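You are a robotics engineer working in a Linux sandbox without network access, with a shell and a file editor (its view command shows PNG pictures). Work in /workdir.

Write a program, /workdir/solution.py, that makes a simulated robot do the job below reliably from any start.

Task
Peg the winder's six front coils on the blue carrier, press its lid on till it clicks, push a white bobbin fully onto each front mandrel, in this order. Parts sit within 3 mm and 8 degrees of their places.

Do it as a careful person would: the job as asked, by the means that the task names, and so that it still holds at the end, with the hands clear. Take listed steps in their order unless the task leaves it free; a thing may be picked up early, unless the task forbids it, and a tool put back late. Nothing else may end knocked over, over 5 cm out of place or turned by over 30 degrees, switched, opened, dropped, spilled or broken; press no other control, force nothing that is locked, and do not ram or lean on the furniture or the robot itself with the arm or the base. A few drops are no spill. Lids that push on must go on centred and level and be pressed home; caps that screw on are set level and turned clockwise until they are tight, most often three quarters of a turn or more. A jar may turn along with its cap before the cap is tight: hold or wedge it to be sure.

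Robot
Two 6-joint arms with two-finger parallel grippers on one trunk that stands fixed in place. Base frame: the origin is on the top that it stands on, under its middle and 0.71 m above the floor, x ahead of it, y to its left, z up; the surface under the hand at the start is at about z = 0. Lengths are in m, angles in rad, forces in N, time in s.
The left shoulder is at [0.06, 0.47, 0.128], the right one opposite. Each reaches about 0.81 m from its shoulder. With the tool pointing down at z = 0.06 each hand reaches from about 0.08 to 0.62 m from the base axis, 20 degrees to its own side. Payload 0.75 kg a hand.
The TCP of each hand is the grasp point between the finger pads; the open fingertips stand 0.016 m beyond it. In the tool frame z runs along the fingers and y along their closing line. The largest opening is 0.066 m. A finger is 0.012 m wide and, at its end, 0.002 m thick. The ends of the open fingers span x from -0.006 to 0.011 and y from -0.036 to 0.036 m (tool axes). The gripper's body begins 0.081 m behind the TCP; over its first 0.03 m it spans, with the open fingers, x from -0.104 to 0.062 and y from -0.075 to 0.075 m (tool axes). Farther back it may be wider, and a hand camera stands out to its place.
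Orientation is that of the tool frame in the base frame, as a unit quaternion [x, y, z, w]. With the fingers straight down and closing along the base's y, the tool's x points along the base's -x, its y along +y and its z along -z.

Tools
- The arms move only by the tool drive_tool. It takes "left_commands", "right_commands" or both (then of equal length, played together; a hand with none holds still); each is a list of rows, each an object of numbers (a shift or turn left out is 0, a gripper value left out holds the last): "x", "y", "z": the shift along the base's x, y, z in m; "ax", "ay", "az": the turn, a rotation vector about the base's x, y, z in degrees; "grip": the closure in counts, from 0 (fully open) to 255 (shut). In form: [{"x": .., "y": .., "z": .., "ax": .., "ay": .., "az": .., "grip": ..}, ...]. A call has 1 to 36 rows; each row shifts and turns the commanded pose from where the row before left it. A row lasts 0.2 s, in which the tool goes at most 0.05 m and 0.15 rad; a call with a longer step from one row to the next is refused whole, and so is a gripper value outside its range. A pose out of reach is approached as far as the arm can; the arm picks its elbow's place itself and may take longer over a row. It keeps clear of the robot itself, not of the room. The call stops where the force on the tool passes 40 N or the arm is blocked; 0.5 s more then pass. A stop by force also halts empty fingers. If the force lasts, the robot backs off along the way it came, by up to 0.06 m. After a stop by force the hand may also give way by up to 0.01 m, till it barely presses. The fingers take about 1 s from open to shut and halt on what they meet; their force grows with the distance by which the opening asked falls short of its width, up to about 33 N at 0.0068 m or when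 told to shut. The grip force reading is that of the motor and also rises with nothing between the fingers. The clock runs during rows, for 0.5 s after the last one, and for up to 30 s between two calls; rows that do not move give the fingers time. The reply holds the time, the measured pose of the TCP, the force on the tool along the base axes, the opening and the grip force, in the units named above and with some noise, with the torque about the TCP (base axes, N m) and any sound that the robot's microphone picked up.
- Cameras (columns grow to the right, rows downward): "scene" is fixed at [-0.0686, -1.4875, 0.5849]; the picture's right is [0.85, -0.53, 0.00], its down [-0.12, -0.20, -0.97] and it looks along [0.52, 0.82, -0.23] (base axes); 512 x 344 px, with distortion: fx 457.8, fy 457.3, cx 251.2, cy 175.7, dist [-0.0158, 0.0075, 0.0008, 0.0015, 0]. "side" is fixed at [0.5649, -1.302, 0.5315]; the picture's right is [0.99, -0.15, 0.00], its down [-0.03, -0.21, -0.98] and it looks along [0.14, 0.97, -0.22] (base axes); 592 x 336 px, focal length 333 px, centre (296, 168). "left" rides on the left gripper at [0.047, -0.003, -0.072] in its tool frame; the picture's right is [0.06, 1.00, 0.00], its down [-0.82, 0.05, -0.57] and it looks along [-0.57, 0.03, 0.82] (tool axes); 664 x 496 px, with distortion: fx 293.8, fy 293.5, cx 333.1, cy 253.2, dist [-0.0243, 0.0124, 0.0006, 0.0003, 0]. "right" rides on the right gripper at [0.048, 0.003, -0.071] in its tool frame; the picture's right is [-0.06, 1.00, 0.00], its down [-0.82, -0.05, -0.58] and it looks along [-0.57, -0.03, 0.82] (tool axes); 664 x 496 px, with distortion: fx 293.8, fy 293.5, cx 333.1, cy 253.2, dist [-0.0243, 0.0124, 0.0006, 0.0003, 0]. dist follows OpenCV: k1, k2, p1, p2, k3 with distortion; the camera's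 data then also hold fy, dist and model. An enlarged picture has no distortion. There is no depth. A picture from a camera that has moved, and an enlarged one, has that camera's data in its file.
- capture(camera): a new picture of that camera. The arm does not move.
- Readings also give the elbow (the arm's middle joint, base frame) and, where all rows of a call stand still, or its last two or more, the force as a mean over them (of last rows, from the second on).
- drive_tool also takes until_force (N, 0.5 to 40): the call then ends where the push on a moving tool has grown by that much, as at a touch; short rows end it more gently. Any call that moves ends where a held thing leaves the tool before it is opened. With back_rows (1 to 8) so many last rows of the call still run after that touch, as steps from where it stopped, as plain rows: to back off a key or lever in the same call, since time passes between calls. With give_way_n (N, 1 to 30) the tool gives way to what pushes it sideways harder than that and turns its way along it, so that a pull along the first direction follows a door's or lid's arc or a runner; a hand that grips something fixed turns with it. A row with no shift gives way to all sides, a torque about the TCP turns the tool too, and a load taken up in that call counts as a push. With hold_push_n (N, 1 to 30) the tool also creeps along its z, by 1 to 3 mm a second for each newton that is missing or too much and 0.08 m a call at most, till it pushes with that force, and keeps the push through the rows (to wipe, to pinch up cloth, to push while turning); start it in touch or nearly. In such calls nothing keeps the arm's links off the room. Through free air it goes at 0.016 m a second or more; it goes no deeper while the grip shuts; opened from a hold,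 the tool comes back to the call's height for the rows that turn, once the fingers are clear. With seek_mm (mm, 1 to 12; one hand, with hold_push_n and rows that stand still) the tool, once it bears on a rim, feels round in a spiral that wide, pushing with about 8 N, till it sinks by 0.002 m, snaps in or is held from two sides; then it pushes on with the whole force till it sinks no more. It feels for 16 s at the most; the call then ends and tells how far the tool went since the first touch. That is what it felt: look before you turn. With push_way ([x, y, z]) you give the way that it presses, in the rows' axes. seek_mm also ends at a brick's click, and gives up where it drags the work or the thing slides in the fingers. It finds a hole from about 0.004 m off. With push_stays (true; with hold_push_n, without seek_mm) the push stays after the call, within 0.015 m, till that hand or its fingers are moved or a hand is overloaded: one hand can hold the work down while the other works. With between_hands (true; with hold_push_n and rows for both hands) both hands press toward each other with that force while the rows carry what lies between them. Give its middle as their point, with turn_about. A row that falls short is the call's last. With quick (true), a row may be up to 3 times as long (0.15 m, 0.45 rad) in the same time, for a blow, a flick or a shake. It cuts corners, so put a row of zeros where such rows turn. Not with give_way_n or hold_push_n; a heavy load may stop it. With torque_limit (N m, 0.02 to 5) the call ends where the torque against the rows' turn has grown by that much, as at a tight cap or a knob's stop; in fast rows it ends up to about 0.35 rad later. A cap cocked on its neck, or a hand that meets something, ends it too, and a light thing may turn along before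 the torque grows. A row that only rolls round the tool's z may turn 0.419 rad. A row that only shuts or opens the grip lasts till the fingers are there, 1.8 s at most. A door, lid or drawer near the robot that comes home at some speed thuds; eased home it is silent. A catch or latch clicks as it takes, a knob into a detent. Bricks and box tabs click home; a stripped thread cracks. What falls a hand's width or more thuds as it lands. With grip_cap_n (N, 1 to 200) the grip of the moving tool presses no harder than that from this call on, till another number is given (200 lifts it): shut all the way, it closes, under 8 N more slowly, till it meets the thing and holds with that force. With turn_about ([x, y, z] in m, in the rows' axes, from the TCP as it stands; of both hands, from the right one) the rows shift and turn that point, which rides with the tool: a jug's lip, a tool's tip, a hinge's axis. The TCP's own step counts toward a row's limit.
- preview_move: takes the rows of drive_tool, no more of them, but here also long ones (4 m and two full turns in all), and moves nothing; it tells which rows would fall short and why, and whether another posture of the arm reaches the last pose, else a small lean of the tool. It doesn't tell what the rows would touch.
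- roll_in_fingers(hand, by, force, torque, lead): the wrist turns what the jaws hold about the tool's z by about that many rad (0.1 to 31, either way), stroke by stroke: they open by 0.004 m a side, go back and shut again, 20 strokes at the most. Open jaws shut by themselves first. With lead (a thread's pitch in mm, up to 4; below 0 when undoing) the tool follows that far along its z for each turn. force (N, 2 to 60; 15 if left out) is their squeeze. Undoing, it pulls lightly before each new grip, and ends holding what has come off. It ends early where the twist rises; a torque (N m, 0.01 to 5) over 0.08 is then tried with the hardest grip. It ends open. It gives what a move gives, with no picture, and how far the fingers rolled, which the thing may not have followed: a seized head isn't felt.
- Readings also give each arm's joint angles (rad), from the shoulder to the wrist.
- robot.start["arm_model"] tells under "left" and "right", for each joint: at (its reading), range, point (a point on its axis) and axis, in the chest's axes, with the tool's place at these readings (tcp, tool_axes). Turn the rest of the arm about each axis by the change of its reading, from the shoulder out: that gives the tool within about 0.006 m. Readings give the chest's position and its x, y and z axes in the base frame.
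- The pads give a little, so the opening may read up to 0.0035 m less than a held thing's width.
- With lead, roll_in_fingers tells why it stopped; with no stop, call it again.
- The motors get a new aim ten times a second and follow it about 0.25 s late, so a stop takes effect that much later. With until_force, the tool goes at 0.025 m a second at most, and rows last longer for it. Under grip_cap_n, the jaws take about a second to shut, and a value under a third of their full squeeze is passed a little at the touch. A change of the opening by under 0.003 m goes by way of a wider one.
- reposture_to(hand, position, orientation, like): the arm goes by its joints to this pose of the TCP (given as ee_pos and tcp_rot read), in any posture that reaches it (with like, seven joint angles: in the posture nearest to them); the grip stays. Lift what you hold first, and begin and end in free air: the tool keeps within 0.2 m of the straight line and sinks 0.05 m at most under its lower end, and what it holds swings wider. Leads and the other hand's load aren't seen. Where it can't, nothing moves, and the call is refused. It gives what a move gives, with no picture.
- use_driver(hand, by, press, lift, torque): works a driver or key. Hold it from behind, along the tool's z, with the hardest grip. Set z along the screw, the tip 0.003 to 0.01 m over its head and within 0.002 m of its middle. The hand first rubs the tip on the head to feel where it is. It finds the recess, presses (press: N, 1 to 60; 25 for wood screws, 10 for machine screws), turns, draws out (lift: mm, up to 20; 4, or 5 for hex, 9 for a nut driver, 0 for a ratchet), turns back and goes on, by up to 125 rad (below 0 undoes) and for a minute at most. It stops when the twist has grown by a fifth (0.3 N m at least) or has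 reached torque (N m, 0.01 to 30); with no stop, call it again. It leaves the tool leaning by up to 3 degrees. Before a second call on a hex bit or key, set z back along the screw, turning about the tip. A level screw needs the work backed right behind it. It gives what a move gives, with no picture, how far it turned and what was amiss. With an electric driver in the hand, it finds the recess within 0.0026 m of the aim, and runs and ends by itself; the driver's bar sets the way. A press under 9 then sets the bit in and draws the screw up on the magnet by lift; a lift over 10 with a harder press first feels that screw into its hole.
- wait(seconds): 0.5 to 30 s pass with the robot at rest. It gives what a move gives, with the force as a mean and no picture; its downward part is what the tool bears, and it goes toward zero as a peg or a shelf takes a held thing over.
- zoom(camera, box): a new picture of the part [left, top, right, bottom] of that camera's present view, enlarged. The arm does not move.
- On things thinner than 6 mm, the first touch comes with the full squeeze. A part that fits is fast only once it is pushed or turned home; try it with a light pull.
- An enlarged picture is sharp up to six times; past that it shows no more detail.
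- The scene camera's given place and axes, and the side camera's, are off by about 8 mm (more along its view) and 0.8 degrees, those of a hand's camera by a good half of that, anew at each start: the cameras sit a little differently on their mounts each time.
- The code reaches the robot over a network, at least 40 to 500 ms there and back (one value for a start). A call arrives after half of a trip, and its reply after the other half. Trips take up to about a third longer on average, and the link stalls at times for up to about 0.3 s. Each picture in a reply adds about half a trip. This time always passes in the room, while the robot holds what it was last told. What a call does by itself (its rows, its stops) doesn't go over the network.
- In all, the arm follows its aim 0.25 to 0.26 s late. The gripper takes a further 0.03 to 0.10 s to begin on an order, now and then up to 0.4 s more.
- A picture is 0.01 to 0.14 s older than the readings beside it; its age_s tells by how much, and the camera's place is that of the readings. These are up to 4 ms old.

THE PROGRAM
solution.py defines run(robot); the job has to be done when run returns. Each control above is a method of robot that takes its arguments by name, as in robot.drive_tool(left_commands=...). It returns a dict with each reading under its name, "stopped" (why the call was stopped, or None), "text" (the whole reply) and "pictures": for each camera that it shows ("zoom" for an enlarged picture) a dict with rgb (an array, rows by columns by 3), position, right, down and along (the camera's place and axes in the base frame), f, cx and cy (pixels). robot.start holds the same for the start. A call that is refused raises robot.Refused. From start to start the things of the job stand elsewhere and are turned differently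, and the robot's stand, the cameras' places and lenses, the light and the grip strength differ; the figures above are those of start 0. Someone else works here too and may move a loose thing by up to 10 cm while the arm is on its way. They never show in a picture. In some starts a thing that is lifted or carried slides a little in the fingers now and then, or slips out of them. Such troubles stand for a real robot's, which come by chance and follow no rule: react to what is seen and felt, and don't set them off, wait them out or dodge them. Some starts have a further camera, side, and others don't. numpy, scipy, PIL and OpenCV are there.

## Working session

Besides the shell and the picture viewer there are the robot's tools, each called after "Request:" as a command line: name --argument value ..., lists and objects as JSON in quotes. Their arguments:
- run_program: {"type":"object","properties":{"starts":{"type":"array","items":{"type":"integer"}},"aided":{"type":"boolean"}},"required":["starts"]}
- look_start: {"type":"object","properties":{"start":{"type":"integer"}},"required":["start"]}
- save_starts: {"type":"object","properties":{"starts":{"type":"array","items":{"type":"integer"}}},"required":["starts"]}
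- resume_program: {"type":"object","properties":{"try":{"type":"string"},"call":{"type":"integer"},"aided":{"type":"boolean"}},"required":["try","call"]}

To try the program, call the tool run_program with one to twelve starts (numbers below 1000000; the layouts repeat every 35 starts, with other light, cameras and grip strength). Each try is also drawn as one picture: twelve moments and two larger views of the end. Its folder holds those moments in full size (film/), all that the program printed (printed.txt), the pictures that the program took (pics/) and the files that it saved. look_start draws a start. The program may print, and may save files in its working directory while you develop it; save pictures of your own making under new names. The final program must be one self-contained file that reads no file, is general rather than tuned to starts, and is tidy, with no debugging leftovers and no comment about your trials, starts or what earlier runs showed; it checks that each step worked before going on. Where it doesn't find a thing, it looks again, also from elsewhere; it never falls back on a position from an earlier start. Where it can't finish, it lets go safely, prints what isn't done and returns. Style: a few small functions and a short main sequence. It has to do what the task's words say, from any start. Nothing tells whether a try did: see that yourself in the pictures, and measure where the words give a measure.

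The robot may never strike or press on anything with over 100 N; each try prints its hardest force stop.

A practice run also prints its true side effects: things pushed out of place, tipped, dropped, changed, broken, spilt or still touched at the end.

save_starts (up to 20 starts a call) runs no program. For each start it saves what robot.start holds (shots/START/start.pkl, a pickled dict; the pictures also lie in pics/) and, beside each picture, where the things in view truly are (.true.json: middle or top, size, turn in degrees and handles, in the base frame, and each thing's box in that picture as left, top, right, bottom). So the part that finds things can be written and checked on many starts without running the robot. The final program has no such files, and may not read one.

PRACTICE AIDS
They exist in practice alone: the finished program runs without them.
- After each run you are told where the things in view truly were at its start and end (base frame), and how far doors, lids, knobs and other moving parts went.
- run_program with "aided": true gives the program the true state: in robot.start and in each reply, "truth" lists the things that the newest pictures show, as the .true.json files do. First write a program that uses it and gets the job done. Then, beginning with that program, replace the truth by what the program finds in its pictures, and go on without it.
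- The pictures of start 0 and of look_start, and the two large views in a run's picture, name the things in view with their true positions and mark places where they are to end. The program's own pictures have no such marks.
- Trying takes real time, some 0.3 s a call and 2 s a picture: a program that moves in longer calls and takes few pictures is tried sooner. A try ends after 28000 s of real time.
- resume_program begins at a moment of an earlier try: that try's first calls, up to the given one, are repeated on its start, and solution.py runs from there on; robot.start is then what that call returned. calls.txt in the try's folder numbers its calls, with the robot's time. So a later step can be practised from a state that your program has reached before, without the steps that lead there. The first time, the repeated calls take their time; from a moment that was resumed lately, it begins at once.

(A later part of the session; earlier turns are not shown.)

View /workdir/runs/034_start303/film.png

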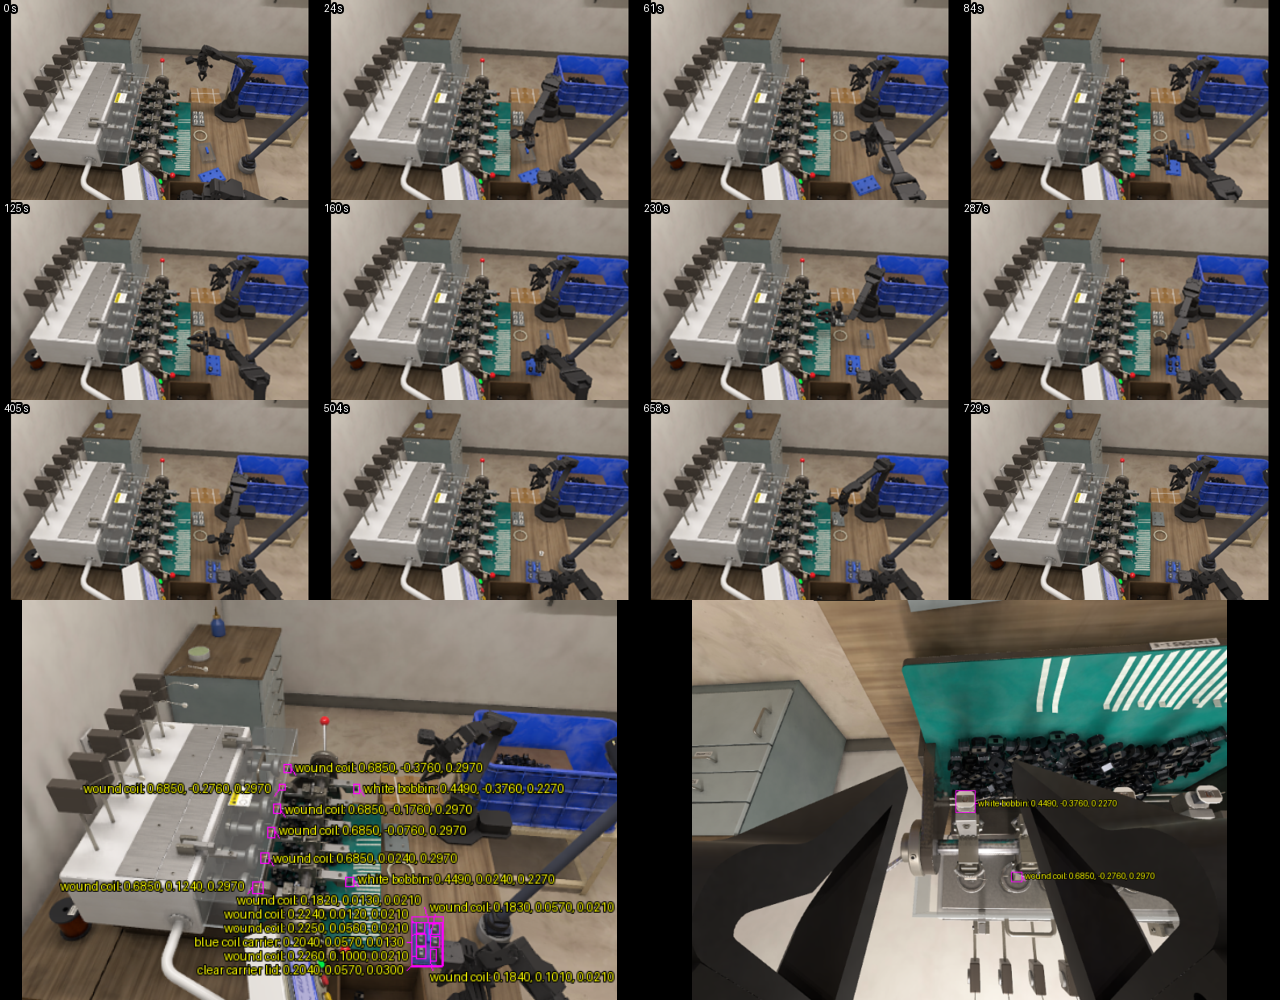

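```bash
cd /workdir && grep -l -E "left the tool|leaves the tool|thud" runs/0*/log.txt runs/0*/calls.txt 2>/dev/null | grep -v "^runs/033" | head -30; echo; grep -h -o -E "[^|]*left the tool.{0,80}" runs/0*/log.txt | cut -c1-220 | head
```

```text
runs/019_start0/log.txt
runs/022_start1/log.txt

27 lift r t 41.0 [ 243.2 -119.3   73.7] F [0.  1.3 1.4] w 0.1 25.5 stopped in row 3 (right hand): the held thing left the tool; the commanded pose is now the 
136 face r t 207.7 [343.3 -67.  219.9] F [-0.3 -1.7 -0.4] w 0.0 17.0 stopped in row 1 (right hand): the held thing left the tool; the commanded pose is now the 
 ght hand): the held thing left the tool; the comma
```

```bash
cd /workdir && sed -n 20,45p runs/019_start0/log.txt | cut -c1-200; echo ......; grep -n -B16 -A8 "left the tool" runs/022_start1/log.txt | cut -c1-200; echo; for r in 023 024 025 026 027 028 029 030 031 032; do for d in runs/${r}_start*; do [ -f $d/log.txt ] && grep -H -E "stopped in|thud|sits badly" $d/log.txt | grep -v "push on\|as at a touch" | cut -c1-230; done; done | head -30
```

```text
> park_lid r call 16
  > find r lid call 16
17 hover r t 28.4 [232.2 -95.2 165.2] F [-1.  -2.3 -1.6] w 45.0 0.1  
      sightings [(236, -120)] tray 0.308
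    look v009 lid sh 0.67 [ 2.8  2.4  5.   0.7 -1.3  0. ] at [ 238.8 -123.2   42. ]
    lean 0
  > grab r lid call 19
20 grab r t 31.2 [ 245.4 -127.3   88.9] F [-0.5  0.6  0.7] w 53.2 0.1  
    look v010 lid sh 0.61 [ 3.8  2.4 -1.4  0.1  0.5 -0.2] at [ 237.7 -121.8   44. ]
22 approach r t 33.2 [ 242.3 -123.4   65.4] F [-0.4  0.5  1.6] w 53.2 0.0  
23 approach r t 34.6 [ 240.5 -121.9   64.6] F [1.2 0.6 1.2] w 53.2 0.0  
      approach 2 calls, miss [ 0.6  0.6  0.2 -0.   0.2  0.2]
24 grab r t 36.6 [ 241.4 -121.    50.4] F [0.4 1.3 2.1] w 53.2 0.1  
25 grab r t 38.3 [ 241.4 -121.    50.2] F [0.2 1.1 7. ] w 43.0 33.3  
26 lift r t 39.9 [ 241.5 -121.9   66.9] F [-0.3 -0.1 -2.8] w 44.3 0.2  
27 lift r t 41.0 [ 243.2 -119.3   73.7] F [0.  1.3 1.4] w 0.1 25.5 stopped in row 3 (right hand): the held thing left the tool; the commanded pose is now the 
    !! TROUBLE in lift : the right hand was stopped on its way
Traceback (most recent call last):
  File "/workdir/tools/dbg.py", line 44, in run
    try: main(R)
         ~~~~^^^
  File "solution.py", line 7, in main
    lid=park_lid(r,(.25,-.09)); rest(r)
  File "/workdir/tools/dbg.py", line 24, in g
    r=f(*a,**k)
  File "/workdir/src/job.py", line 199, in park_lid
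......
158-      look v025 coil sh 0.71 [ 0.3  0.  -0.8  0.1  0.1  0.1] at [395.1 -85.6 225.2]
159-123 approach r t 192.5 [374.8 -83.  227.9] F [-1.  -3.7  0.8] w 35.2 0.1  
160-124 approach r t 194.1 [374.8 -85.3 228.3] F [-1.5 -3.3  0.4] w 35.2 0.1  
161-        approach 2 calls, miss [-0.2 -0.3  0.7 -0.2 -0.1 -0.1]
162-125 grab r t 196.0 [387.5 -83.6 227.5] F [-1.4 -3.3  0.7] w 35.2 0.1  
163-126 grab r t 197.2 [388.  -84.8 227.5] F [-4.2 -5.9  0.6] w 24.9 22.1  
164-127 slide r t 198.2 [388.1 -84.9 227.5] F [0.8 0.1 0.7] w 24.9 22.0  
165-128 slide r t 199.9 [386.5 -85.2 227.4] F [9.4 0.6 5. ] w 24.9 22.3  
166-129 slide r t 200.9 [385.8 -84.9 227.3] F [12.9  3.6  4.6] w 24.9 21.6  
167-130 slide r t 201.9 [385.  -85.1 227.2] F [15.3  5.   4.5] w 24.9 22.3  
168-131 slide r t 202.8 [383.5 -85.1 226.7] F [17.6  7.4  2.7] w 25.2 22.0  
169-132 slide r t 203.8 [382.5 -85.2 226.5] F [17.4  7.3  3. ] w 25.2 21.6  
170-133 slide r t 204.8 [380.4 -85.2 226.2] F [17.8  6.8  3.2] w 25.2 22.4  
171-134 slide r t 205.7 [378.8 -85.1 225.5] F [17.5  8.3  2.8] w 25.2 22.2  
172-135 slide r t 206.7 [370.9 -83.7 223.9] F [ 4.4  2.  -1.2] w 20.4 0.0  
173-      slide -> 0.0171
174:136 face r t 207.7 [343.3 -67.  219.9] F [-0.3 -1.7 -0.4] w 0.0 17.0 stopped in row 1 (right hand): the held thing left the tool; the commanded pose is now the 
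175:      !! TROUBLE at 136 in face : the right hand was stopped on its way | ght hand): the held thing left the tool; the comma
176-137  r t 209.2 [343.4 -66.4 220.1] F [-0.8 -1.5  0. ] w 35.3 0.1  
177-138  r t 211.2 [305.1 -67.9 219.9] F [ 0.2  4.3 -0.8] w 35.3 0.0  
178-> move_coil r call 138
179-  !! TROUBLE at 138 in move_coil : a coil is lost | 
180-139  r t 212.3 [304.9 -69.3 219.3] F [ 0.6  2.4 -2.1] w 44.1 0.0  
181-140  r t 214.3 [264.9 -70.8 223.9] F [ 0.7  3.2 -1. ] w 44.1 0.0  
182-> move_coil r call 140
183-  !! TROUBLE at 140 in move_coil : a coil is lost | 

runs/024_start0/log.txt:32 put_down r t 50.9 [ 104.2 -199.    50.5] F [-1.1 -0.1 -1.1] w 42.9 33.0 stopped in row 14 (right hand): the force on the tool changed by as much as was asked; the 
runs/024_start0/log.txt:75 peg_coil l t 115.4 [223.4  48.2  29.7] F [0.3 1.4 1.5] w 22.4 33.3 stopped in row 13 (left hand): the force on the tool changed by as much as was asked; the  
runs/024_start0/log.txt:110 peg_coil l t 163.2 [178.9  48.2  29.4] F [-0.1  1.6  0.8] w 22.5 33.1 stopped in row 13 (left hand): the force on the tool changed by as much as was asked; the  
runs/024_start0/log.txt:145 peg_coil r t 215.6 [223.9   6.1  33.2] F [0.2 1.3 2. ] w 23.1 33.7 stopped in row 13 (right hand): the force on the tool changed by as much as was asked; the 
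runs/024_start0/log.txt:179 peg_coil r t 263.4 [180.2   7.7  46.4] F [0.  0.9 1.3] w 22.2 33.0 stopped in row 5 (right hand): the force on the tool changed by as much as was asked; the  
runs/024_start0/log.txt:189 peg_coil r t 277.6 [183.3   8.4  32.2] F [0.  0.6 0.8] w 22.2 32.7 stopped in row 13 (right hand): the force on the tool changed by as much as was asked; the 
runs/024_start0/log.txt:225 peg_coil r t 329.5 [225.1 -34.2  32. ] F [0.9 0.4 2.9] w 22.4 32.6 stopped in row 13 (right hand): the force on the tool changed by as much as was asked; the 
runs/024_start0/log.txt:259 peg_coil r t 378.8 [183.5 -33.8  33.6] F [-0.7 -0.9 -0.2] w 23.1 33.1 stopped in row 13 (right hand): the force on the tool changed by as much as was asked; the 
runs/024_start0/log.txt:320 put_down r t 460.9 [145.1 -77.8  21.7] F [ 0.1 -0.5  1. ] w 22.4 33.1 stopped in row 12 (right hand): the force on the tool changed by as much as was asked; the 
runs/024_start0/log.txt:383 put_down r t 551.6 [147.4 -77.3  21.8] F [0.3 0.  0.5] w 22.7 32.9 stopped in row 13 (right hand): the force on the tool changed by as much as was asked; the 
runs/024_start0/log.txt:425 slide l t 608.6 [371.6 -43.8 237.9] F [ 0.3 -2.1  0.5] w 23.4 32.9 stopped in row 1 (left hand): the force on the tool passed its limit at 40 N (the readings 
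runs/024_start1/log.txt:29 put_down r t 47.4 [ 106.4 -195.4   47.6] F [-0.4  1.3  0.6] w 43.3 22.1 stopped in row 17 (right hand): the force on the tool changed by as much as was asked; the 
runs/024_start1/log.txt:71 peg_coil l t 113.8 [229.9  47.7  30.8] F [-1.  -1.3  2.4] w 22.4 22.3 stopped in row 13 (left hand): the force on the tool changed by as much as was asked; the  
runs/024_start1/log.txt:105 peg_coil l t 160.9 [186.1  48.4  32.9] F [ 0.3 -1.   2.4] w 22.8 21.3 stopped in row 13 (left hand): the force on the tool changed by as much as was asked; the  
runs/024_start1/log.txt:141 peg_coil r t 213.7 [233.6   4.6  32.5] F [0.5 0.5 2.3] w 23.1 22.3 stopped in row 13 (right hand): the force on the tool changed by as much as was asked; the 
runs/024_start1/log.txt:172 peg_coil r t 257.5 [189.6   6.8  30.8] F [0.4 0.2 2.4] w 22.9 21.7 stopped in row 13 (right hand): the force on the tool changed by as much as was asked; the 
runs/024_start1/log.txt:205 peg_coil r t 305.5 [231.3 -36.8  33. ] F [-1.2 -2.2  0.4] w 23.3 21.8 stopped in row 13 (right hand): the force on the tool changed by as much as was asked; the 
runs/024_start1/log.txt:240 peg_coil r t 353.4 [189.7 -34.   45.4] F [1.  0.9 4. ] w 22.7 21.7 stopped in row 7 (right hand): the force on the tool changed by as much as was asked; the  
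runs/024_start1/log.txt:255 peg_coil r t 373.3 [186.8 -34.8  45. ] F [-0.8  1.2  2.8] w 22.7 22.7 stopped in row 6 (right hand): the force on the tool changed by as much as was asked; the  
runs/024_start1/log.txt:268 peg_coil r t 392.2 [189.  -37.3  30.4] F [0.7 0.2 2. ] w 22.6 21.8 stopped in row 13 (right hand): the force on the tool changed by as much as was asked; the 
runs/024_start1/log.txt:329 put_down r t 476.3 [148.2 -79.4  18.5] F [0.  0.1 0.7] w 22.6 21.8 stopped in row 14 (right hand): the force on the tool changed by as much as was asked; the 
runs/024_start1/log.txt:393 put_down r t 569.2 [147.3 -76.3  20.4] F [ 0.3  0.6 -0.2] w 23.2 21.8 stopped in row 14 (right hand): the force on the tool changed by as much as was asked; the 
runs/024_start1/log.txt:432 slide l t 621.7 [385.1  17.8 232.1] F [ 1.1 -0.2  0.9] w 22.0 22.2 stopped in row 1 (left hand): the force on the tool passed its limit at 40 N (the readings 
runs/024_start1/log.txt:457 put_down r t 657.5 [150.6 -76.5  20.8] F [-1.2 -1.1 -0.3] w 23.3 21.8 stopped in row 11 (right hand): the force on the tool changed by as much as was asked; the 
runs/024_start1/log.txt:601 put_down r t 848.5 [143.4 -81.   19.7] F [-0.2  0.9  1.4] w 23.7 22.1 stopped in row 15 (right hand): the force on the tool changed by as much as was asked; the 
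runs/024_start1/log.txt:646 slide r t 905.5 [ 375.5 -281.9  228.2] F [-1.7 -0.4  0.7] w 22.3 21.9 stopped in row 5 (right hand): the force on the tool passed its limit at 40 N (the reading 
runs/024_start15/log.txt:29 put_down r t 47.0 [ 102.9 -197.3   48.5] F [-0.5 -0.1  0.5] w 43.1 32.6 stopped in row 15 (right hand): the force on the tool changed by as much as was asked; the 
runs/024_start15/log.txt:76 peg_coil l t 115.5 [223.2  45.5  47.7] F [0.  0.  3.4] w 23.0 33.2 stopped in row 7 (left hand): the force on the tool changed by as much as was asked; the c 
runs/024_start15/log.txt:91 peg_coil l t 136.2 [225.9  47.7  33.3] F [-0.6 -1.1  3.4] w 23.0 33.3 stopped in row 13 (left hand): the force on the tool changed by as much as was asked; the  
runs/024_start15/log.txt:125 peg_coil l t 183.3 [185.7  48.6  33.8] F [-0.1  0.   2. ] w 23.0 33.0 stopped in row 13 (left hand): the force on the tool changed by as much as was asked; the  
```

```bash
cd /workdir && cat tools/rec.py | head -60; sed -n 398,430p runs/033_start211/log.txt | cut -c1-170; sed -n 236,282p runs/033_start218/log.txt | cut -c1-170; ls runs/033_start218/pics | sed -n 60,100p | tr '\n' ' '
```

```text
"""dev only: logging proxy round the robot"""
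import sys,pickle,re,numpy as np,cv2,os,traceback
sys.path[:0]=['/workdir/src','/workdir/tools']
np.set_printoptions(precision=1,suppress=True,linewidth=190)
from geo import *
SKIP=('stops so far','stopped in','left_','right_','time_s','chest','left joints','right joints')
class Rec:
    def __init__(s,robot,verbose=True):
        s.r=robot; s.start=robot.start; s.Refused=robot.Refused; s.log=[]; s.n=0; s.verbose=verbose; s.truth={}; s.tag=''
        s.last=robot.start
    def __getattr__(s,name):
        f=getattr(s.r,name)
        def call(**kw):
            rep=f(**kw); s.n+=1
            e=dict(n=s.n,name=name,kw=kw,tag=s.tag,r={k:v for k,v in rep.items() if k!='pictures'})
            if name in('capture','zoom'):
                e.update(kind='pic',pic=list(rep['pictures'].values())[0],r={k:v for k,v in s.last.items() if k!='pictures'},truth=rep.get('truth'))
            else:
                e['kind']='move'
                if 'time_s' in rep: s.last=rep
                if s.verbose and 'time_s' in rep:
                    h='left' if 'left_commands' in kw or kw.get('hand')=='left' else 'right'
                    extra=[l for l in rep['text'].split('\n') if not l.startswith(SKIP)]
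                    print(s.n,s.tag,h[0],'t',rep['time_s'],np.array(rep[h+'_ee_pos'])*1e3,'F',np.array(rep[h+'_wrist_force']),'w %.1f'%(rep[h+'_width']*1e3),rep[h+'_grip_force'],(rep['stopped'] or '')[:90],extra or '')
            s.log.append(e); return rep
        return call
    def save(s): pickle.dump(dict(start=s.start,log=s.log),open('log.pkl','wb'))
def draw(v,shape,T,im=None,col=(0,255,0)):
    im=v.rgb.copy() if im is None else im
    for a,b in v.pixels(apply(T,v.visible(shape,T))):
        m=(a+b)/2; h=(b-a)*.25
        cv2.line(im,tuple(np.rint((m-h)*16).astype(int)),tuple(np.rint((m+h)*16).astype(int)),col,1,cv2.LINE_AA,4)
    return im
def keep(name,im): cv2.imwrite(name+'.jpg',im[:,:,::-1],[cv2.IMWRITE_JPEG_QUALITY,92])
def mmdeg(g): return g*np.r_[[1e3]*3,[1/DEG]*3]
def tool(tilt,yaw=0,roll=0): return turn(EZ*yaw*DEG)@turn(EY*(180-tilt)*DEG)@turn(EZ*roll*DEG)
def truth(robot,name): return [t for t in (robot.start['truth']['things'] if isinstance(robot.start['truth'],dict) else robot.start['truth']) if t['name']==name]
def guarded(main):
    def run(robot):
        R=Rec(robot)
        try: main(R)
        except Exception: traceback.print_exc(file=sys.stdout)
        R.save()
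    return run
281 close_lid r t 374.8 [209.3  10.9 129.6] F [0.7 2.3 0.4] w 0.0 15.2  
  !! TROUBLE at 281 in close_lid : dropped on purpose | 
282  r t 375.6 [209.3  10.9 129.6] F [0.4 2.1 0.9] w 0.0 15.1  
283  r t 376.8 [208.8  11.  129.7] F [-0.8 -0.5  0. ] w 35.0 0.0  
284  r t 378.5 [210.4  14.7 170. ] F [-2.8 -6.3 -2.2] w 35.0 0.1  
> close_lid r call 284
      > find r carrier call 284
285 hover r t 379.4 [206.6  11.  168. ] F [1.4 7.5 0.8] w 35.0 0.0  
            sightings [(201, 11)]
          look v067 carrier sh 0.67 [-5.  -2.2  2.1  0.2 -1.   0.3] at [206.1   9.1  27.9]
            tray 0.302
  > take r lid call 287
    > find r lid call 287
288 hover r t 383.2 [ 100.3 -199.1  178.7] F [ 1.8  2.7 -0.1] w 35.0 0.1  
          sightings []
290 hover r t 384.8 [ 161.  -199.8  255.4] F [-1.  -2.7 -2.6] w 35.0 0.0  
          sightings []
292 hover r t 386.1 [ 231.1 -199.   256.1] F [-0.7  0.2  1.9] w 35.0 0.1  
          sightings []
294 hover r t 387.8 [164.3 -81.6 254.8] F [-0.8 -3.7 -2.2] w 35.0 0.1  
          sightings []
296 hover r t 389.1 [228.3 -77.  254.9] F [0.5 1.6 2.1] w 35.0 0.1  
          sightings []
298 hover r t 391.7 [ 163.9 -322.1  268.6] F [0.8 2.1 1.6] w 35.0 0.1  
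          sightings [(203, -12)]
        look v068 lid sh 0.32 [ 6.4  2.4 14.9  0.   2.7 -7.2] at [199.6  -6.4  32.1]
301 hover r t 393.4 [ 231.8 -319.8  255.8] F [-0.9 -0.1  1.8] w 35.0 0.0  
          sightings []
      !! TROUBLE at 302 in find : the lid was not found | 
303  r t 394.5 [ 233.3 -320.6  255.3] F [1.3 0.  2.1] w 43.9 0.0  
304  r t 396.3 [ 221.4 -318.7  293.6] F [-0.2 -1.9 -3.2] w 43.9 0.0  
> close_lid r call 304
      > find r carrier call 304
172 hover r t 254.6 [ 354.9 -169.1  229.8] F [ 0.5 -1.6 -1.7] w 65.4 0.1  
173 hover r t 256.3 [ 354.7 -168.7  231.2] F [ 0.  -0.3 -1.4] w 0.1 25.6  
            !! TROUBLE at 173 in hover : dropped on purpose | 
174  r t 257.2 [ 354.7 -168.6  231.3] F [-0.4 -0.5 -1.6] w 0.1 26.4  
175  r t 258.6 [ 354.6 -167.6  230.9] F [ 0.5  1.9 -1.5] w 35.1 0.0  
176  r t 260.5 [ 316.  -169.   233.4] F [ 1.8  3.9 -1. ] w 35.1 0.2  
> move_coil r call 176
177 face r t 261.6 [ 360.9 -177.3  229. ] F [-0.7  0.1  1.2] w 44.9 0.1  
    look v037 coil sh 0.46 [ -6.3 -22.2  -6.3  -0.3  -1.4   0.3] at [ 426.6 -198.9  231.9]
  > take r coil call 178
    > find r coil call 178
179 hover r t 265.2 [ 275.6 -171.3  167.5] F [-1.7 -2.8 -2.1] w 44.9 0.0  
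          sightings [(285, -355), (449, -45)]
        look v038 coil sh 0.53 [ 17.9 -19.1  -4.3   0.8   3.9 173.9] at [431.1 -64.1  23.3]
        look v039 coil sh 0.31 [-21.3   6.7  -8.9  -2.9  -1.1  85.7] at [ 285.7 -332.7   27.9]
183 hover r t 268.5 [ 165.8 -166.6  258.4] F [ 1.  -1.1 -2.1] w 44.9 0.0  
          sightings [(235, -572), (263, -359), (281, -222)]
        look v040 coil sh 0.36 [  2.2   6.4 -26.   -1.1   2.5 138.6] at [ 278.8 -216.6   45. ]
        look v041 coil sh 0.00 [-13.1   0.8  -9.7  -0.   -0.  170. ] at [ 275.7 -362.4   28.7]
        look v042 coil sh 0.28 [-13.7  -2.1  20.8   2.5  -1.1  86.4] at [ 233.9 -585.7   -1.8]
188 hover r t 272.1 [ 279.2 -169.3  254.2] F [-1.5 -2.7 -1.8] w 44.9 0.1  
          sightings [(370, -572)]
        look v043 coil sh 0.07 [ 30.2 -16.1  -2.9   2.1   2.   89.5] at [ 354.9 -541.8   21.9]
191 hover r t 275.1 [162.5 -47.1 254.5] F [ 0.4 -5.4 -3.3] w 44.9 0.1  
          sightings [(384, -572)]
        look v044 coil sh 0.10 [-7.4 -5.5  4.4  0.7 -0.3 94. ] at [ 379.5 -579.4   14.6]
194 hover r t 277.5 [281.4 -49.3 256.5] F [-3.5 -6.4 -4.3] w 44.9 0.0  
          sightings [(286, -351)]
        look v045 coil sh 0.41 [-30.    7.8 -29.3   2.8  -2.   86.5] at [ 288.3 -320.5   48.3]
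197 hover r t 281.1 [ 162.5 -291.7  270. ] F [0.6 2.3 2.6] w 44.9 0.1  
          sightings [(91, -572), (274, -399), (283, -220)]
        look v046 coil sh 0.44 [ -1.3  -0.3   2.   -0.6   0.5 123.2] at [ 284.8 -220.1   17. ]
        look v047 coil sh 0.65 [-10.7 -10.7  15.2  -1.4   2.  131.7] at [ 275.8 -414.5    3.8]
          tray 0.348
201 hover r t 284.5 [ 244.5 -388.1  168.6] F [-0.5  0.6  2. ] w 44.9 0.0  
          sightings [(242, -396)]
        look v048 coil sh 0.22 [ 9.5 -2.1 13.7  1.9  1.5 20.4] at [ 233.2 -399.8    5.3]
204 hover r t 287.3 [ 281.6 -290.2  254.2] F [-1.5 -2.2 -2.3] w 44.9 0.1  
          sightings [(227, -570), (281, -224), (447, 78), (452, -563)]
        look v049 coil sh 0.37 [-1.8  4.1  1.5 -0.1 -0.4 86.8] at [ 286.3 -224.4   17.5]
        look v050 coil sh 0.26 [-15.5 -38.1 -15.   -0.7   1.2  27.2] at [422.6  45.6  34. ]
        look v051 coil sh 0.00 [-0. -0.  0.  0. -0. -0.] at [ 452. -564.   19.]
        look v052 coil sh 0.17 [6.  6.5 6.7 3.1 0.2 0. ] at [ 222.  -564.5   12.3]
      !! TROUBLE at 209 in find : the coil was not found | 
210  r t 290.9 [ 282.2 -289.8  255.1] F [-2.7 -2.1 -1.6] w 53.1 0.1  
211  r t 292.8 [ 279.9 -289.3  294.1] F [-1.7 -2.  -2.4] w 53.1 0.0  
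> move_coil r call 211
111_zoom.png 126_left.json 126_left.png 127_zoom.json 127_zoom.png 130_zoom.json 130_zoom.png 131_zoom.json 131_zoom.png 138_zoom.json 138_zoom.png 142_zoom.json 142_zoom.png 145_zoom.json 145_zoom.png 148_zoom.json 148_zoom.png 164_right.json 164_right.png 165_zoom.json 165_zoom.png 167_zoom.json 167_zoom.png 168_zoom.json 168_zoom.png 176_zoom.json 176_zoom.png 178_zoom.json 178_zoom.png 181_zoom.json 181_zoom.png 187_zoom.json 187_zoom.png 209_zoom.json 209_zoom.png 211_right.json 211_right.png 212_zoom.json 212_zoom.png 213_zoom.json 213_zoom.png 
```

```bash
cd /workdir && sed -n 478,520p runs/033_start214/log.txt | cut -c1-170; echo ...; sed -n 728,790p runs/033_start214/log.txt | cut -c1-170
```

```text
350 put_down r t 494.7 [ 177.1 -236.4   91.7] F [-0.5 -2.8 -1. ] w 65.7 0.0  
351 put_down r t 495.9 [ 177.2 -236.2   91.8] F [-0.6 -2.7 -0.4] w 65.7 0.0  
352 put_down r t 497.6 [ 177.2 -235.9   92. ] F [-0.3 -1.2 -0.3] w 0.0 25.4  
    !! TROUBLE at 352 in put_down : dropped on purpose | 
353  r t 498.4 [ 177.2 -235.9   92.1] F [-0.1 -2.3 -1.1] w 0.0 25.4  
354  r t 499.8 [ 177.  -235.6   92.2] F [-0.1 -2.3 -0.2] w 35.1 0.2  
355  r t 501.6 [ 174.8 -235.2  132.2] F [ 1.1  0.9 -1.4] w 35.1 0.1  
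> hand_over_bobbin r call 355
  > take r bobbin call 355
    > find r bobbin call 355
356 hover r t 503.5 [ 215.8 -380.9  167.6] F [0.7 1.9 0. ] w 35.1 0.1  
          sightings [(174, -262), (185, -350), (184, -306), (188, -392), (226, -302), (228, -346), (237, -399), (450, -486)]
        look v069 coil sh 0.12 [-1.6  8.6 -4.5  0.   1.1 90.3] at [ 458.6 -487.6   29.5]
        look v070 coil sh 0.16 [-1.2 -7.3 -5.4 -1.4 -2.5 88. ] at [ 230.7 -401.2   30.4]
        look v071 coil sh 0.84 [  3.3  -2.9  -2.5  -0.1  -1.1 177.3] at [ 224.7 -348.9   27.5]
          tray 0.304
      lean 0
    > grab r bobbin call 361
362 grab r t 507.0 [ 227.  -347.7   95.8] F [ 1.3 -0.3  1.2] w 35.1 0.0  
363 grab r t 507.9 [ 226.7 -347.4   74.7] F [1.  0.4 1.2] w 35.1 0.1  
      look v072 coil sh 0.90 [ 1.8 -1.9  0.  -0.4 -0.8  0.8] at [ 222.9 -349.4   27.9]
365 approach r t 510.2 [ 226.2 -350.2   49. ] F [0.2 0.3 1.2] w 35.1 0.0  
366 approach r t 512.0 [ 225.5 -348.7   48.4] F [0.8 0.  1.8] w 35.1 0.0  
367 approach r t 513.9 [ 225.2 -350.1   48.2] F [ 0.2 -0.4  1.3] w 35.1 0.1  
        approach 3 calls, miss [-0.4 -0.2  0.7  0.1  0.1 -0.1]
368 grab r t 515.8 [ 225.3 -349.4   30.4] F [0.  0.8 1.3] w 35.1 0.0  
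369 grab r t 516.8 [ 224.2 -349.5   29.3] F [ 1.3 -0.3  5.4] w 22.6 33.2  
370 lift r t 518.0 [ 225.  -349.3   49.1] F [ 1.  -0.1 -1.8] w 22.6 32.9  
371 lift r t 519.3 [ 225.7 -347.9  106.4] F [-0.3  0.  -1.7] w 22.6 32.7  
      look v073 coil sh 0.83 [-0.1  0.3 -0.1 -0.3  1.4 -0.5] at [ 224.1 -347.7  105.5]
      load [ -0.7  -0.1 -14.8  -0.3   1.1  -0.2]
373 hand_over_bobbin r t 520.8 [ 203.7 -349.   137.1] F [ 0.4 -0.3 -2.2] w 22.6 33.2  
  > put_down r call 373
374 put_down r t 523.8 [145.7 -77.   44.5] F [ 0.6 -0.4  0.6] w 22.6 32.9  
375 put_down r t 525.1 [145.7 -76.6  39.2] F [0.2 0.5 1. ] w 22.6 32.9  
376 put_down r t 528.3 [145.8 -77.8  18.9] F [0.2 1.9 2.1] w 22.5 33.5 stopped in row 13 (right hand): the force on the tool changed by as much as was asked; the 
377 let_go r t 529.3 [145.6 -79.7  19. ] F [ 0.5 -1.2  0.2] w 34.4 0.1  
378 let_go r t 531.1 [143.4 -77.8  51.6] F [ 0.2  0.1 -0.9] w 34.4 0.0  
379 rest r t 535.4 [ 236.  -365.2  323.7] F [0.3 1.4 2.3] w 34.4 0.0  
> fit_bobbin l call 379
  > take l bobbin call 379
    > find l bobbin call 379
380 hover l t 539.1 [146.7 -31.7 159.1] F [-0.8  7.5 -1.8] w 35.1 0.1  
...
      slide -> 0.0162
523 let_go r t 731.2 [385.6 -76.9 222.5] F [ 0.2 -0.8  0.4] w 34.7 0.1  
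524 let_go r t 733.1 [351.6 -77.1 224.7] F [ 1.1  3.6 -1.5] w 34.7 0.0  
525 face r t 734.1 [308.3 -76.7 223.4] F [-0.1  2.4 -1.5] w 44.7 0.0  
    look v115 coil sh 0.90 [-1.1 -0.3  4.2  0.   0.2 -0.2] at [385.4 -76.8 220.6]
    part on [-1.1 -0.3  0.2  0.   0.2 -0.2]
> fit_bobbin r call 526
  > take r bobbin call 526
    > find r bobbin call 526
527 hover r t 738.1 [ 218.  -381.9  177.9] F [0.7 0.2 0.9] w 44.7 0.1  
          sightings [(174, -260), (182, -306), (188, -390), (237, -399)]
        look v116 coil sh 0.82 [  4.4  -3.4  -3.4  -0.9  -0.  176.3] at [ 183.6 -393.4   28.4]
          tray 0.302
      lean -20
    > grab r bobbin call 533
534 grab r t 741.2 [ 212.7 -391.9   88.3] F [0.  1.3 1.5] w 34.6 0.0  
535 grab r t 742.0 [ 205.4 -393.    69.8] F [0.7 0.2 1.7] w 34.6 0.1  
      look v117 coil sh 0.81 [-1.  -1.   2.5 -0.2 -0.4  2.1] at [ 183.2 -394.4   26.3]
537 approach r t 744.4 [ 197.1 -394.4   45. ] F [ 0.8 -0.7  1.8] w 34.6 0.0  
        approach 1 calls, miss [-0.1  0.2 -0.4 -0.2 -0.3  0.3]
538 grab r t 746.4 [ 194.1 -393.9   32.5] F [-16.2  -4.   30.2] w 34.6 0.1  
      !! TROUBLE at 538 in grab : the fingers did not get round the bobbin | 
539  r t 748.3 [ 194.2 -393.9   32.8] F [ 0.8 -0.8 -1.2] w 43.6 0.0  
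540  r t 750.1 [ 203.2 -393.4   65.2] F [-0.2  0.2 -1.5] w 43.6 0.0  
> fit_bobbin r call 540
  > take r bobbin call 540
    > find r bobbin call 540
541 hover r t 751.6 [ 217.7 -378.9  164.1] F [ 0.  -0.9 -1.6] w 43.6 0.0  
          sightings [(174, -262), (182, -306), (185, -390), (205, -185), (237, -399), (334, -450), (445, -185)]
        look v118 coil sh 0.82 [ 2.7 -3.8 -2.7 -0.1  0.1 -3. ] at [ 183.3 -393.8   27.7]
          tray 0.304
      lean -20
    > grab r bobbin call 547
548 grab r t 754.5 [ 214.4 -393.6   88. ] F [0.3 0.4 2.2] w 34.5 0.1  
549 grab r t 755.4 [ 205.8 -392.9   70.2] F [ 0.5 -0.6  2. ] w 34.5 0.0  
      look v119 coil sh 0.80 [-0.1 -0.6  1.9 -0.3 -0.1  1.3] at [ 183.6 -394.5   25.8]
551 approach r t 757.7 [ 197.  -394.8   43.5] F [-0.1  0.   2.1] w 34.5 0.1  
        approach 1 calls, miss [ 0.5 -0.   0.6 -0.1 -0.1  0.2]
552 grab r t 759.8 [ 196.5 -393.6   33.7] F [-0.4  0.7  1.7] w 34.5 0.1 stopped in row 6 (right hand): the force on the tool passed its limit at 50 N (the reading 
      !! TROUBLE at 552 in grab : the fingers did not get round the bobbin | ght hand): the force on the tool passed its limit 
553  r t 760.8 [ 196.4 -393.7   33.8] F [-0.1  0.1  0.8] w 43.4 0.0  
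554  r t 762.7 [ 209.  -394.2   71.3] F [-0.4  0.9 -2.3] w 43.4 0.0  
> fit_bobbin r call 554
  > take r bobbin call 554
    > find r bobbin call 554
555 hover r t 764.1 [ 216.1 -379.   163.4] F [-0.4 -1.5 -2.3] w 43.4 0.0  
          sightings [(174, -260), (182, -306), (185, -387), (210, -182), (237, -399), (334, -450), (399, -482), (443, -185)]
        look v120 coil sh 0.85 [-5.6 -2.7 -3.6 -0.5  0.2 86.4] at [ 183.3 -393.6   28.6]
          tray 0.304
      lean -20
    > grab r bobbin call 561
562 grab r t 767.2 [ 212.  -391.    89.2] F [ 0.3 -0.1  1.7] w 34.9 0.0  
563 grab r t 768.0 [ 205.4 -392.9   69.6] F [ 0.4 -0.6  1.8] w 34.9 0.1  
      look v121 coil sh 0.81 [-0.9 -1.2  2.7 -0.3 -0.1  2. ] at [ 183.3 -394.4   26.1]
565 approach r t 770.5 [ 197.6 -395.3   44.6] F [-0.1 -0.6  1.4] w 34.9 0.1  
        approach 1 calls, miss [-0.1 -0.7 -0.4 -0.2  0.3  0.1]
566 grab r t 772.9 [ 197.3 -393.9   33.6] F [0.1 0.9 3.3] w 34.9 0.1 stopped in row 7 (right hand): the force on the tool passed its limit at 43 N (the reading 
      !! TROUBLE at 566 in grab : the fingers did not get round the bobbin | ght hand): the force on the tool passed its limit 
567  r t 773.9 [ 197.3 -393.9   33.6] F [ 1.3  0.  -0.2] w 43.7 0.0  
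568  r t 775.8 [ 210.1 -393.6   69.7] F [ 0.   0.2 -2.5] w 43.7 0.1  
> fit_bobbin r call 568
  > take r bobbin call 568
    > find r bobbin call 568
```

```bash
cd /workdir && cat tools/mont.py | head -20; d=runs/033_start214; python tools/mont.py /tmp/m.png 3 0.65 $d/v070.jpg $d/v071.jpg $d/v116.jpg $d/v117.jpg $d/v119.jpg $d/v121.jpg; ls $d/pics | grep right | tr '\n' ' '; grep -n "lean " $d/log.txt | tr '\n' ' '
```

```text
import sys
from PIL import Image, ImageDraw
def mont(files,out,cols=3,scale=1.0,rot=False):
    ims=[Image.open(f).convert('RGB') for f in files]
    if rot: ims=[im.rotate(180) for im in ims]
    w=int(max(i.width for i in ims)*scale); h=int(max(i.height for i in ims)*scale)
    W=Image.new('RGB',(w*min(cols,len(ims)),h*((len(ims)+cols-1)//cols)))
    for i,im in enumerate(ims):
        im=im.resize((int(im.width*scale),int(im.height*scale)),Image.LANCZOS)
        ImageDraw.Draw(im).text((3,3),files[i].split('/')[-1],fill=(255,255,0))
        W.paste(im,((i%cols)*w,(i//cols)*h))
    W.save(out)
if __name__=='__main__':
    mont(sys.argv[4:],sys.argv[1],int(sys.argv[2]),float(sys.argv[3]))
000_right.json 000_right.png 018_right.json 018_right.png 172_right.json 172_right.png 212_right.json 212_right.png 248_right.json 248_right.png 288_right.json 288_right.png 311_right.json 311_right.png 315_right.json 315_right.png 336_right.json 336_right.png 339_right.json 339_right.png 377_right.json 377_right.png 401_right.json 401_right.png 471_right.json 471_right.png 476_right.json 476_right.png 540_right.json 540_right.png 579_right.json 579_right.png 593_right.json 593_right.png 607_right.json 607_right.png 622_right.json 622_right.png 637_right.json 637_right.png 653_right.json 653_right.png 23:      lean 0 50:    lean 0 378:      lean 0 412:      lean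 0 459:      lean 0 494:      lean 0 524:      lean 0 594:      lean 0 624:      lean 0 689:      lean 0 741:      lean -20 759:      lean -20 777:      lean -20 795:      lean -20 814:      lean -20 833:      lean -20 
```

View /tmp/m.png

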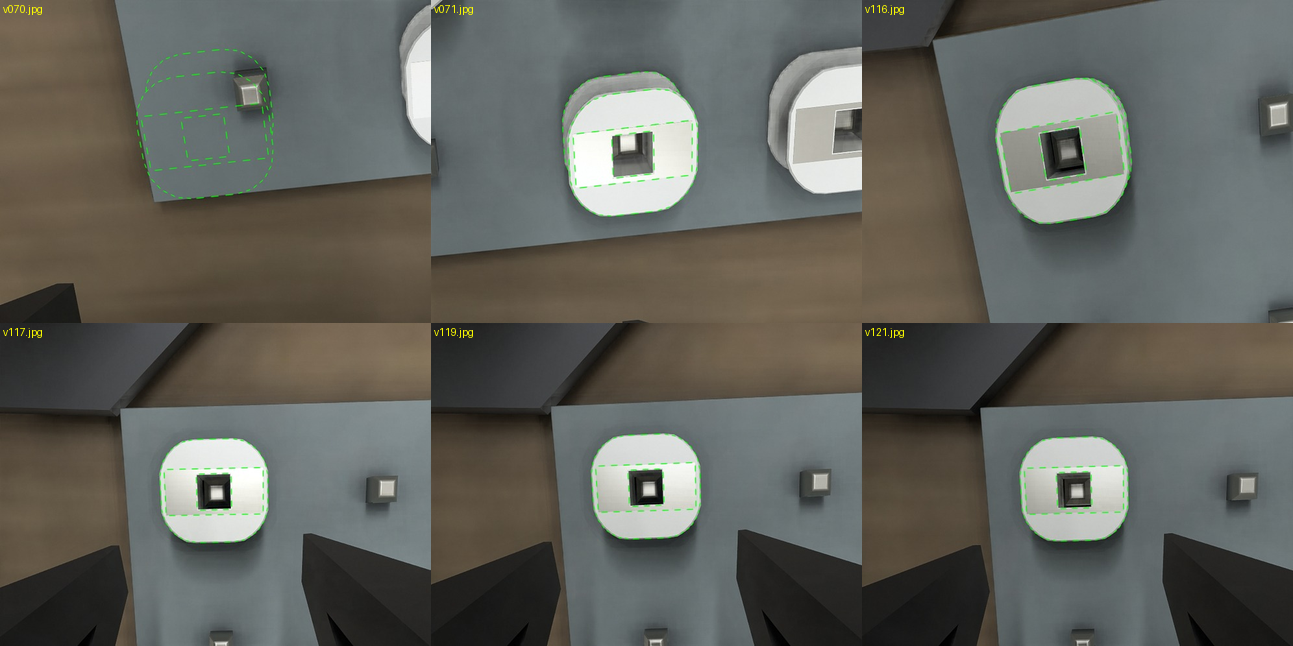

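```bash
cd /workdir && python - <<'E'
import glob,re
for f in sorted(glob.glob('runs/02[6-9]_*/log.txt')+glob.glob('runs/03*/log.txt')):
    L=open(f).read().split('\n')
    for i,l in enumerate(L):
        m=re.match(r'\s*lean (-?\d+)',l)
        if m and int(m[1])<0:
            at=[x for x in L[i-4:i] if ' at [' in x][-1].split(' at ')[1]
            g=[x for x in L[i:i+20] if re.match(r'\d+ grab',x)]
            g=[re.sub(r' t [\d.]+','',x)[:75] for x in g if 'w ' in x]
            print(f.split('/')[1],m[1],at,L[i+1].strip()[:18],'|',g[-2] if len(g)>1 else g)
E
grep -n -E "lean|> grab r bobbin|sightings" runs/0*_start4/log.txt | tail -22 | cut -c1-170
```

```text
029_start31 -10 [ 211.2 -493.8   25.8] > grab r bobbin ca | 556 grab r [ 215.2 -480.9   27.9] F [0.6 0.2 1.1] w 35.2 0.0  
030_start13 -10 [ 198.4 -396.    27.3] > grab r bobbin ca | 405 grab r [ 198.5 -382.8   31.2] F [0.4 0.7 2.1] w 35.0 0.1  
030_start13 -20 [ 206.6 -486.2   26.8] > grab r bobbin ca | 500 grab r [ 221.  -480.9   71.3] F [0.6 0.4 1.6] w 35.0 0.1  
030_start13 -20 [ 206.7 -486.2   26.8] > grab r bobbin ca | 515 grab r [ 220.4 -481.8   71.6] F [0.5 0.8 1.5] w 35.0 0.1  
030_start13 -10 [ 206.9 -486.1   27.3] > grab r bobbin ca | 532 grab r [ 217.  -471.7   30.9] F [0.9 0.9 1.9] w 34.9 0.1  
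031_start13 -10 [ 206.5 -488.4   30.4] > grab r bobbin ca | 601 grab r [ 217.2 -473.6   32. ] F [0.6 1.2 2.1] w 34.9 0.0  
031_start28 -10 [ 184.7 -399.2   28.9] > grab r bobbin ca | 458 grab r [ 187.8 -393.4   29.8] F [0.9 0.3 1.5] w 34.7 0.0  
031_start28 -10 [ 201.7 -439.1   30.4] > grab r bobbin ca | 517 grab r [ 204.  -435.6   31.1] F [1.  0.3 2.5] w 34.6 0.0  
031_start29 -10 [ 198.8 -397.1   22. ] > grab r bobbin ca | 529 grab r [ 214.5 -395.9   65.4] F [ 0.3 -1.6  1.9] w 35.1 0.0  
031_start29 -20 [ 199.7 -397.1   21.3] > grab r bobbin ca | 540 grab r [ 221.5 -401.3   62.3] F [ 0.2 -0.5  0.9] w 35.5 0.1  
031_start29 -10 [ 200.3 -395.5   22.5] > grab r bobbin ca | 552 grab r [ 213.8 -397.3   65.9] F [ 0.8 -0.4  1.6] w 34.5 0.1  
031_start29 -10 [ 199.9 -395.5   22.8] > grab r bobbin ca | 561 grab r [ 213.1 -395.    67.5] F [ 1.1 -1.2  1.5] w 34.8 0.0  
031_start29 -20 [ 199.7 -395.7   20.6] > grab r bobbin ca | 575 grab r [ 217.7 -414.6   29.1] F [-1.2 -4.9 18.7] w 33.8 0.0  
032_start203 -10 [ 182.1 -398.5   30.2] > grab r bobbin ca | 466 grab r [ 187.7 -392.9   29.9] F [ 1.5 -0.6  0.9] w 35.1 0.1  
032_start203 -10 [ 197.6 -438.7   31. ] > grab r bobbin ca | 529 grab r [ 202.7 -434.3   31.5] F [ 0.9 -0.4  2.2] w 35.1 0.1  
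032_start203 -10 [ 211.1 -480.9   29.3] > grab r bobbin ca | 630 grab r [ 218.1 -476.5   31.4] F [0.6 0.5 2.1] w 34.8 0.1  
032_start204 -20 [ 203.  -411.1   27.1] > grab r bobbin ca | 511 grab r [ 228.2 -421.    28.8] F [ 0.6 -1.4  2.4] w 34.7 0.1  
032_start206 -10 [ 189.5 -392.1   29.3] > grab r bobbin ca | 450 grab r [ 193.8 -386.8   29. ] F [ 0.4 -0.2  0.9] w 34.8 0.0  
032_start29 -20 [ 203.5 -413.2   26.6] > grab r bobbin ca | 444 grab r [ 226.4 -424.4   30.8] F [0.3 0.6 2.2] w 34.9 0.1  
033_start214 -20 [ 183.6 -393.4   28.4] > grab r bobbin ca | 535 grab r [ 205.4 -393.    69.8] F [0.7 0.2 1.7] w 34.6 0.1  
033_start214 -20 [ 183.3 -393.8   27.7] > grab r bobbin ca | 549 grab r [ 205.8 -392.9   70.2] F [ 0.5 -0.6  2. ] w 34.5 0.0  
033_start214 -20 [ 183.3 -393.6   28.6] > grab r bobbin ca | 563 grab r [ 205.4 -392.9   69.6] F [ 0.4 -0.6  1.8] w 34.9 0.1  
033_start214 -20 [ 183.8 -393.6   27.9] > grab r bobbin ca | 577 grab r [ 205.4 -393.2   68.7] F [-0.7  0.2  1.4] w 34.5 0.1  
033_start214 -20 [ 183.4 -393.6   28.3] > grab r bobbin ca | 592 grab r [ 204.1 -392.7   70.7] F [ 0.9 -0.7  1.7] w 34.5 0.1  
033_start214 -20 [ 183.4 -393.4   28.5] > grab r bobbin ca | 607 grab r [ 206.  -391.    71.1] F [ 0.7 -0.4  0.3] w 34.6 0.0  
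runs/024_start4/log.txt:506:          sightings [(144, -92), (185, 54), (236, -3)] tray 0.302
runs/024_start4/log.txt:508:      lean 0
runs/024_start4/log.txt:640:          sightings [(183, -303), (186, -391), (184, -347), (223, -302), (268, -145)] tray 0.304
runs/024_start4/log.txt:642:      lean -10
runs/024_start4/log.txt:643:    > grab r bobbin call 490
runs/024_start4/log.txt:696:          sightings [(134, -82), (187, 61), (189, 17), (206, -194), (237, 127)] tray 0.294
runs/024_start4/log.txt:698:      lean 0
runs/024_start4/log.txt:699:    > grab r bobbin call 532
runs/024_start4/log.txt:849:          sightings [(183, -302), (186, -390), (223, -301), (260, -150)] tray 0.304
runs/024_start4/log.txt:851:      lean -20
runs/024_start4/log.txt:852:    > grab r bobbin call 645
runs/024_start4/log.txt:872:          sightings [(139, -78), (186, 60), (193, 17), (206, -194), (211, -294)] tray 0.294
runs/024_start4/log.txt:874:      lean 0
runs/024_start4/log.txt:875:    > grab r bobbin call 662
runs/024_start4/log.txt:925:          sightings [(183, -301), (223, -300)] tray 0.304
runs/024_start4/log.txt:928:          sightings [(177, -299), (218, -299), (336, -387)] tray 0.300
runs/024_start4/log.txt:930:      lean 0
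runs/024_start4/log.txt:931:    > grab r bobbin call 707
runs/024_start4/log.txt:977:          sightings [(222, -300)] tray 0.302
runs/024_start4/log.txt:980:          sightings [(221, -300)] tray 0.302
runs/024_start4/log.txt:982:      lean 0
runs/024_start4/log.txt:983:    > grab r bobbin call 748
```

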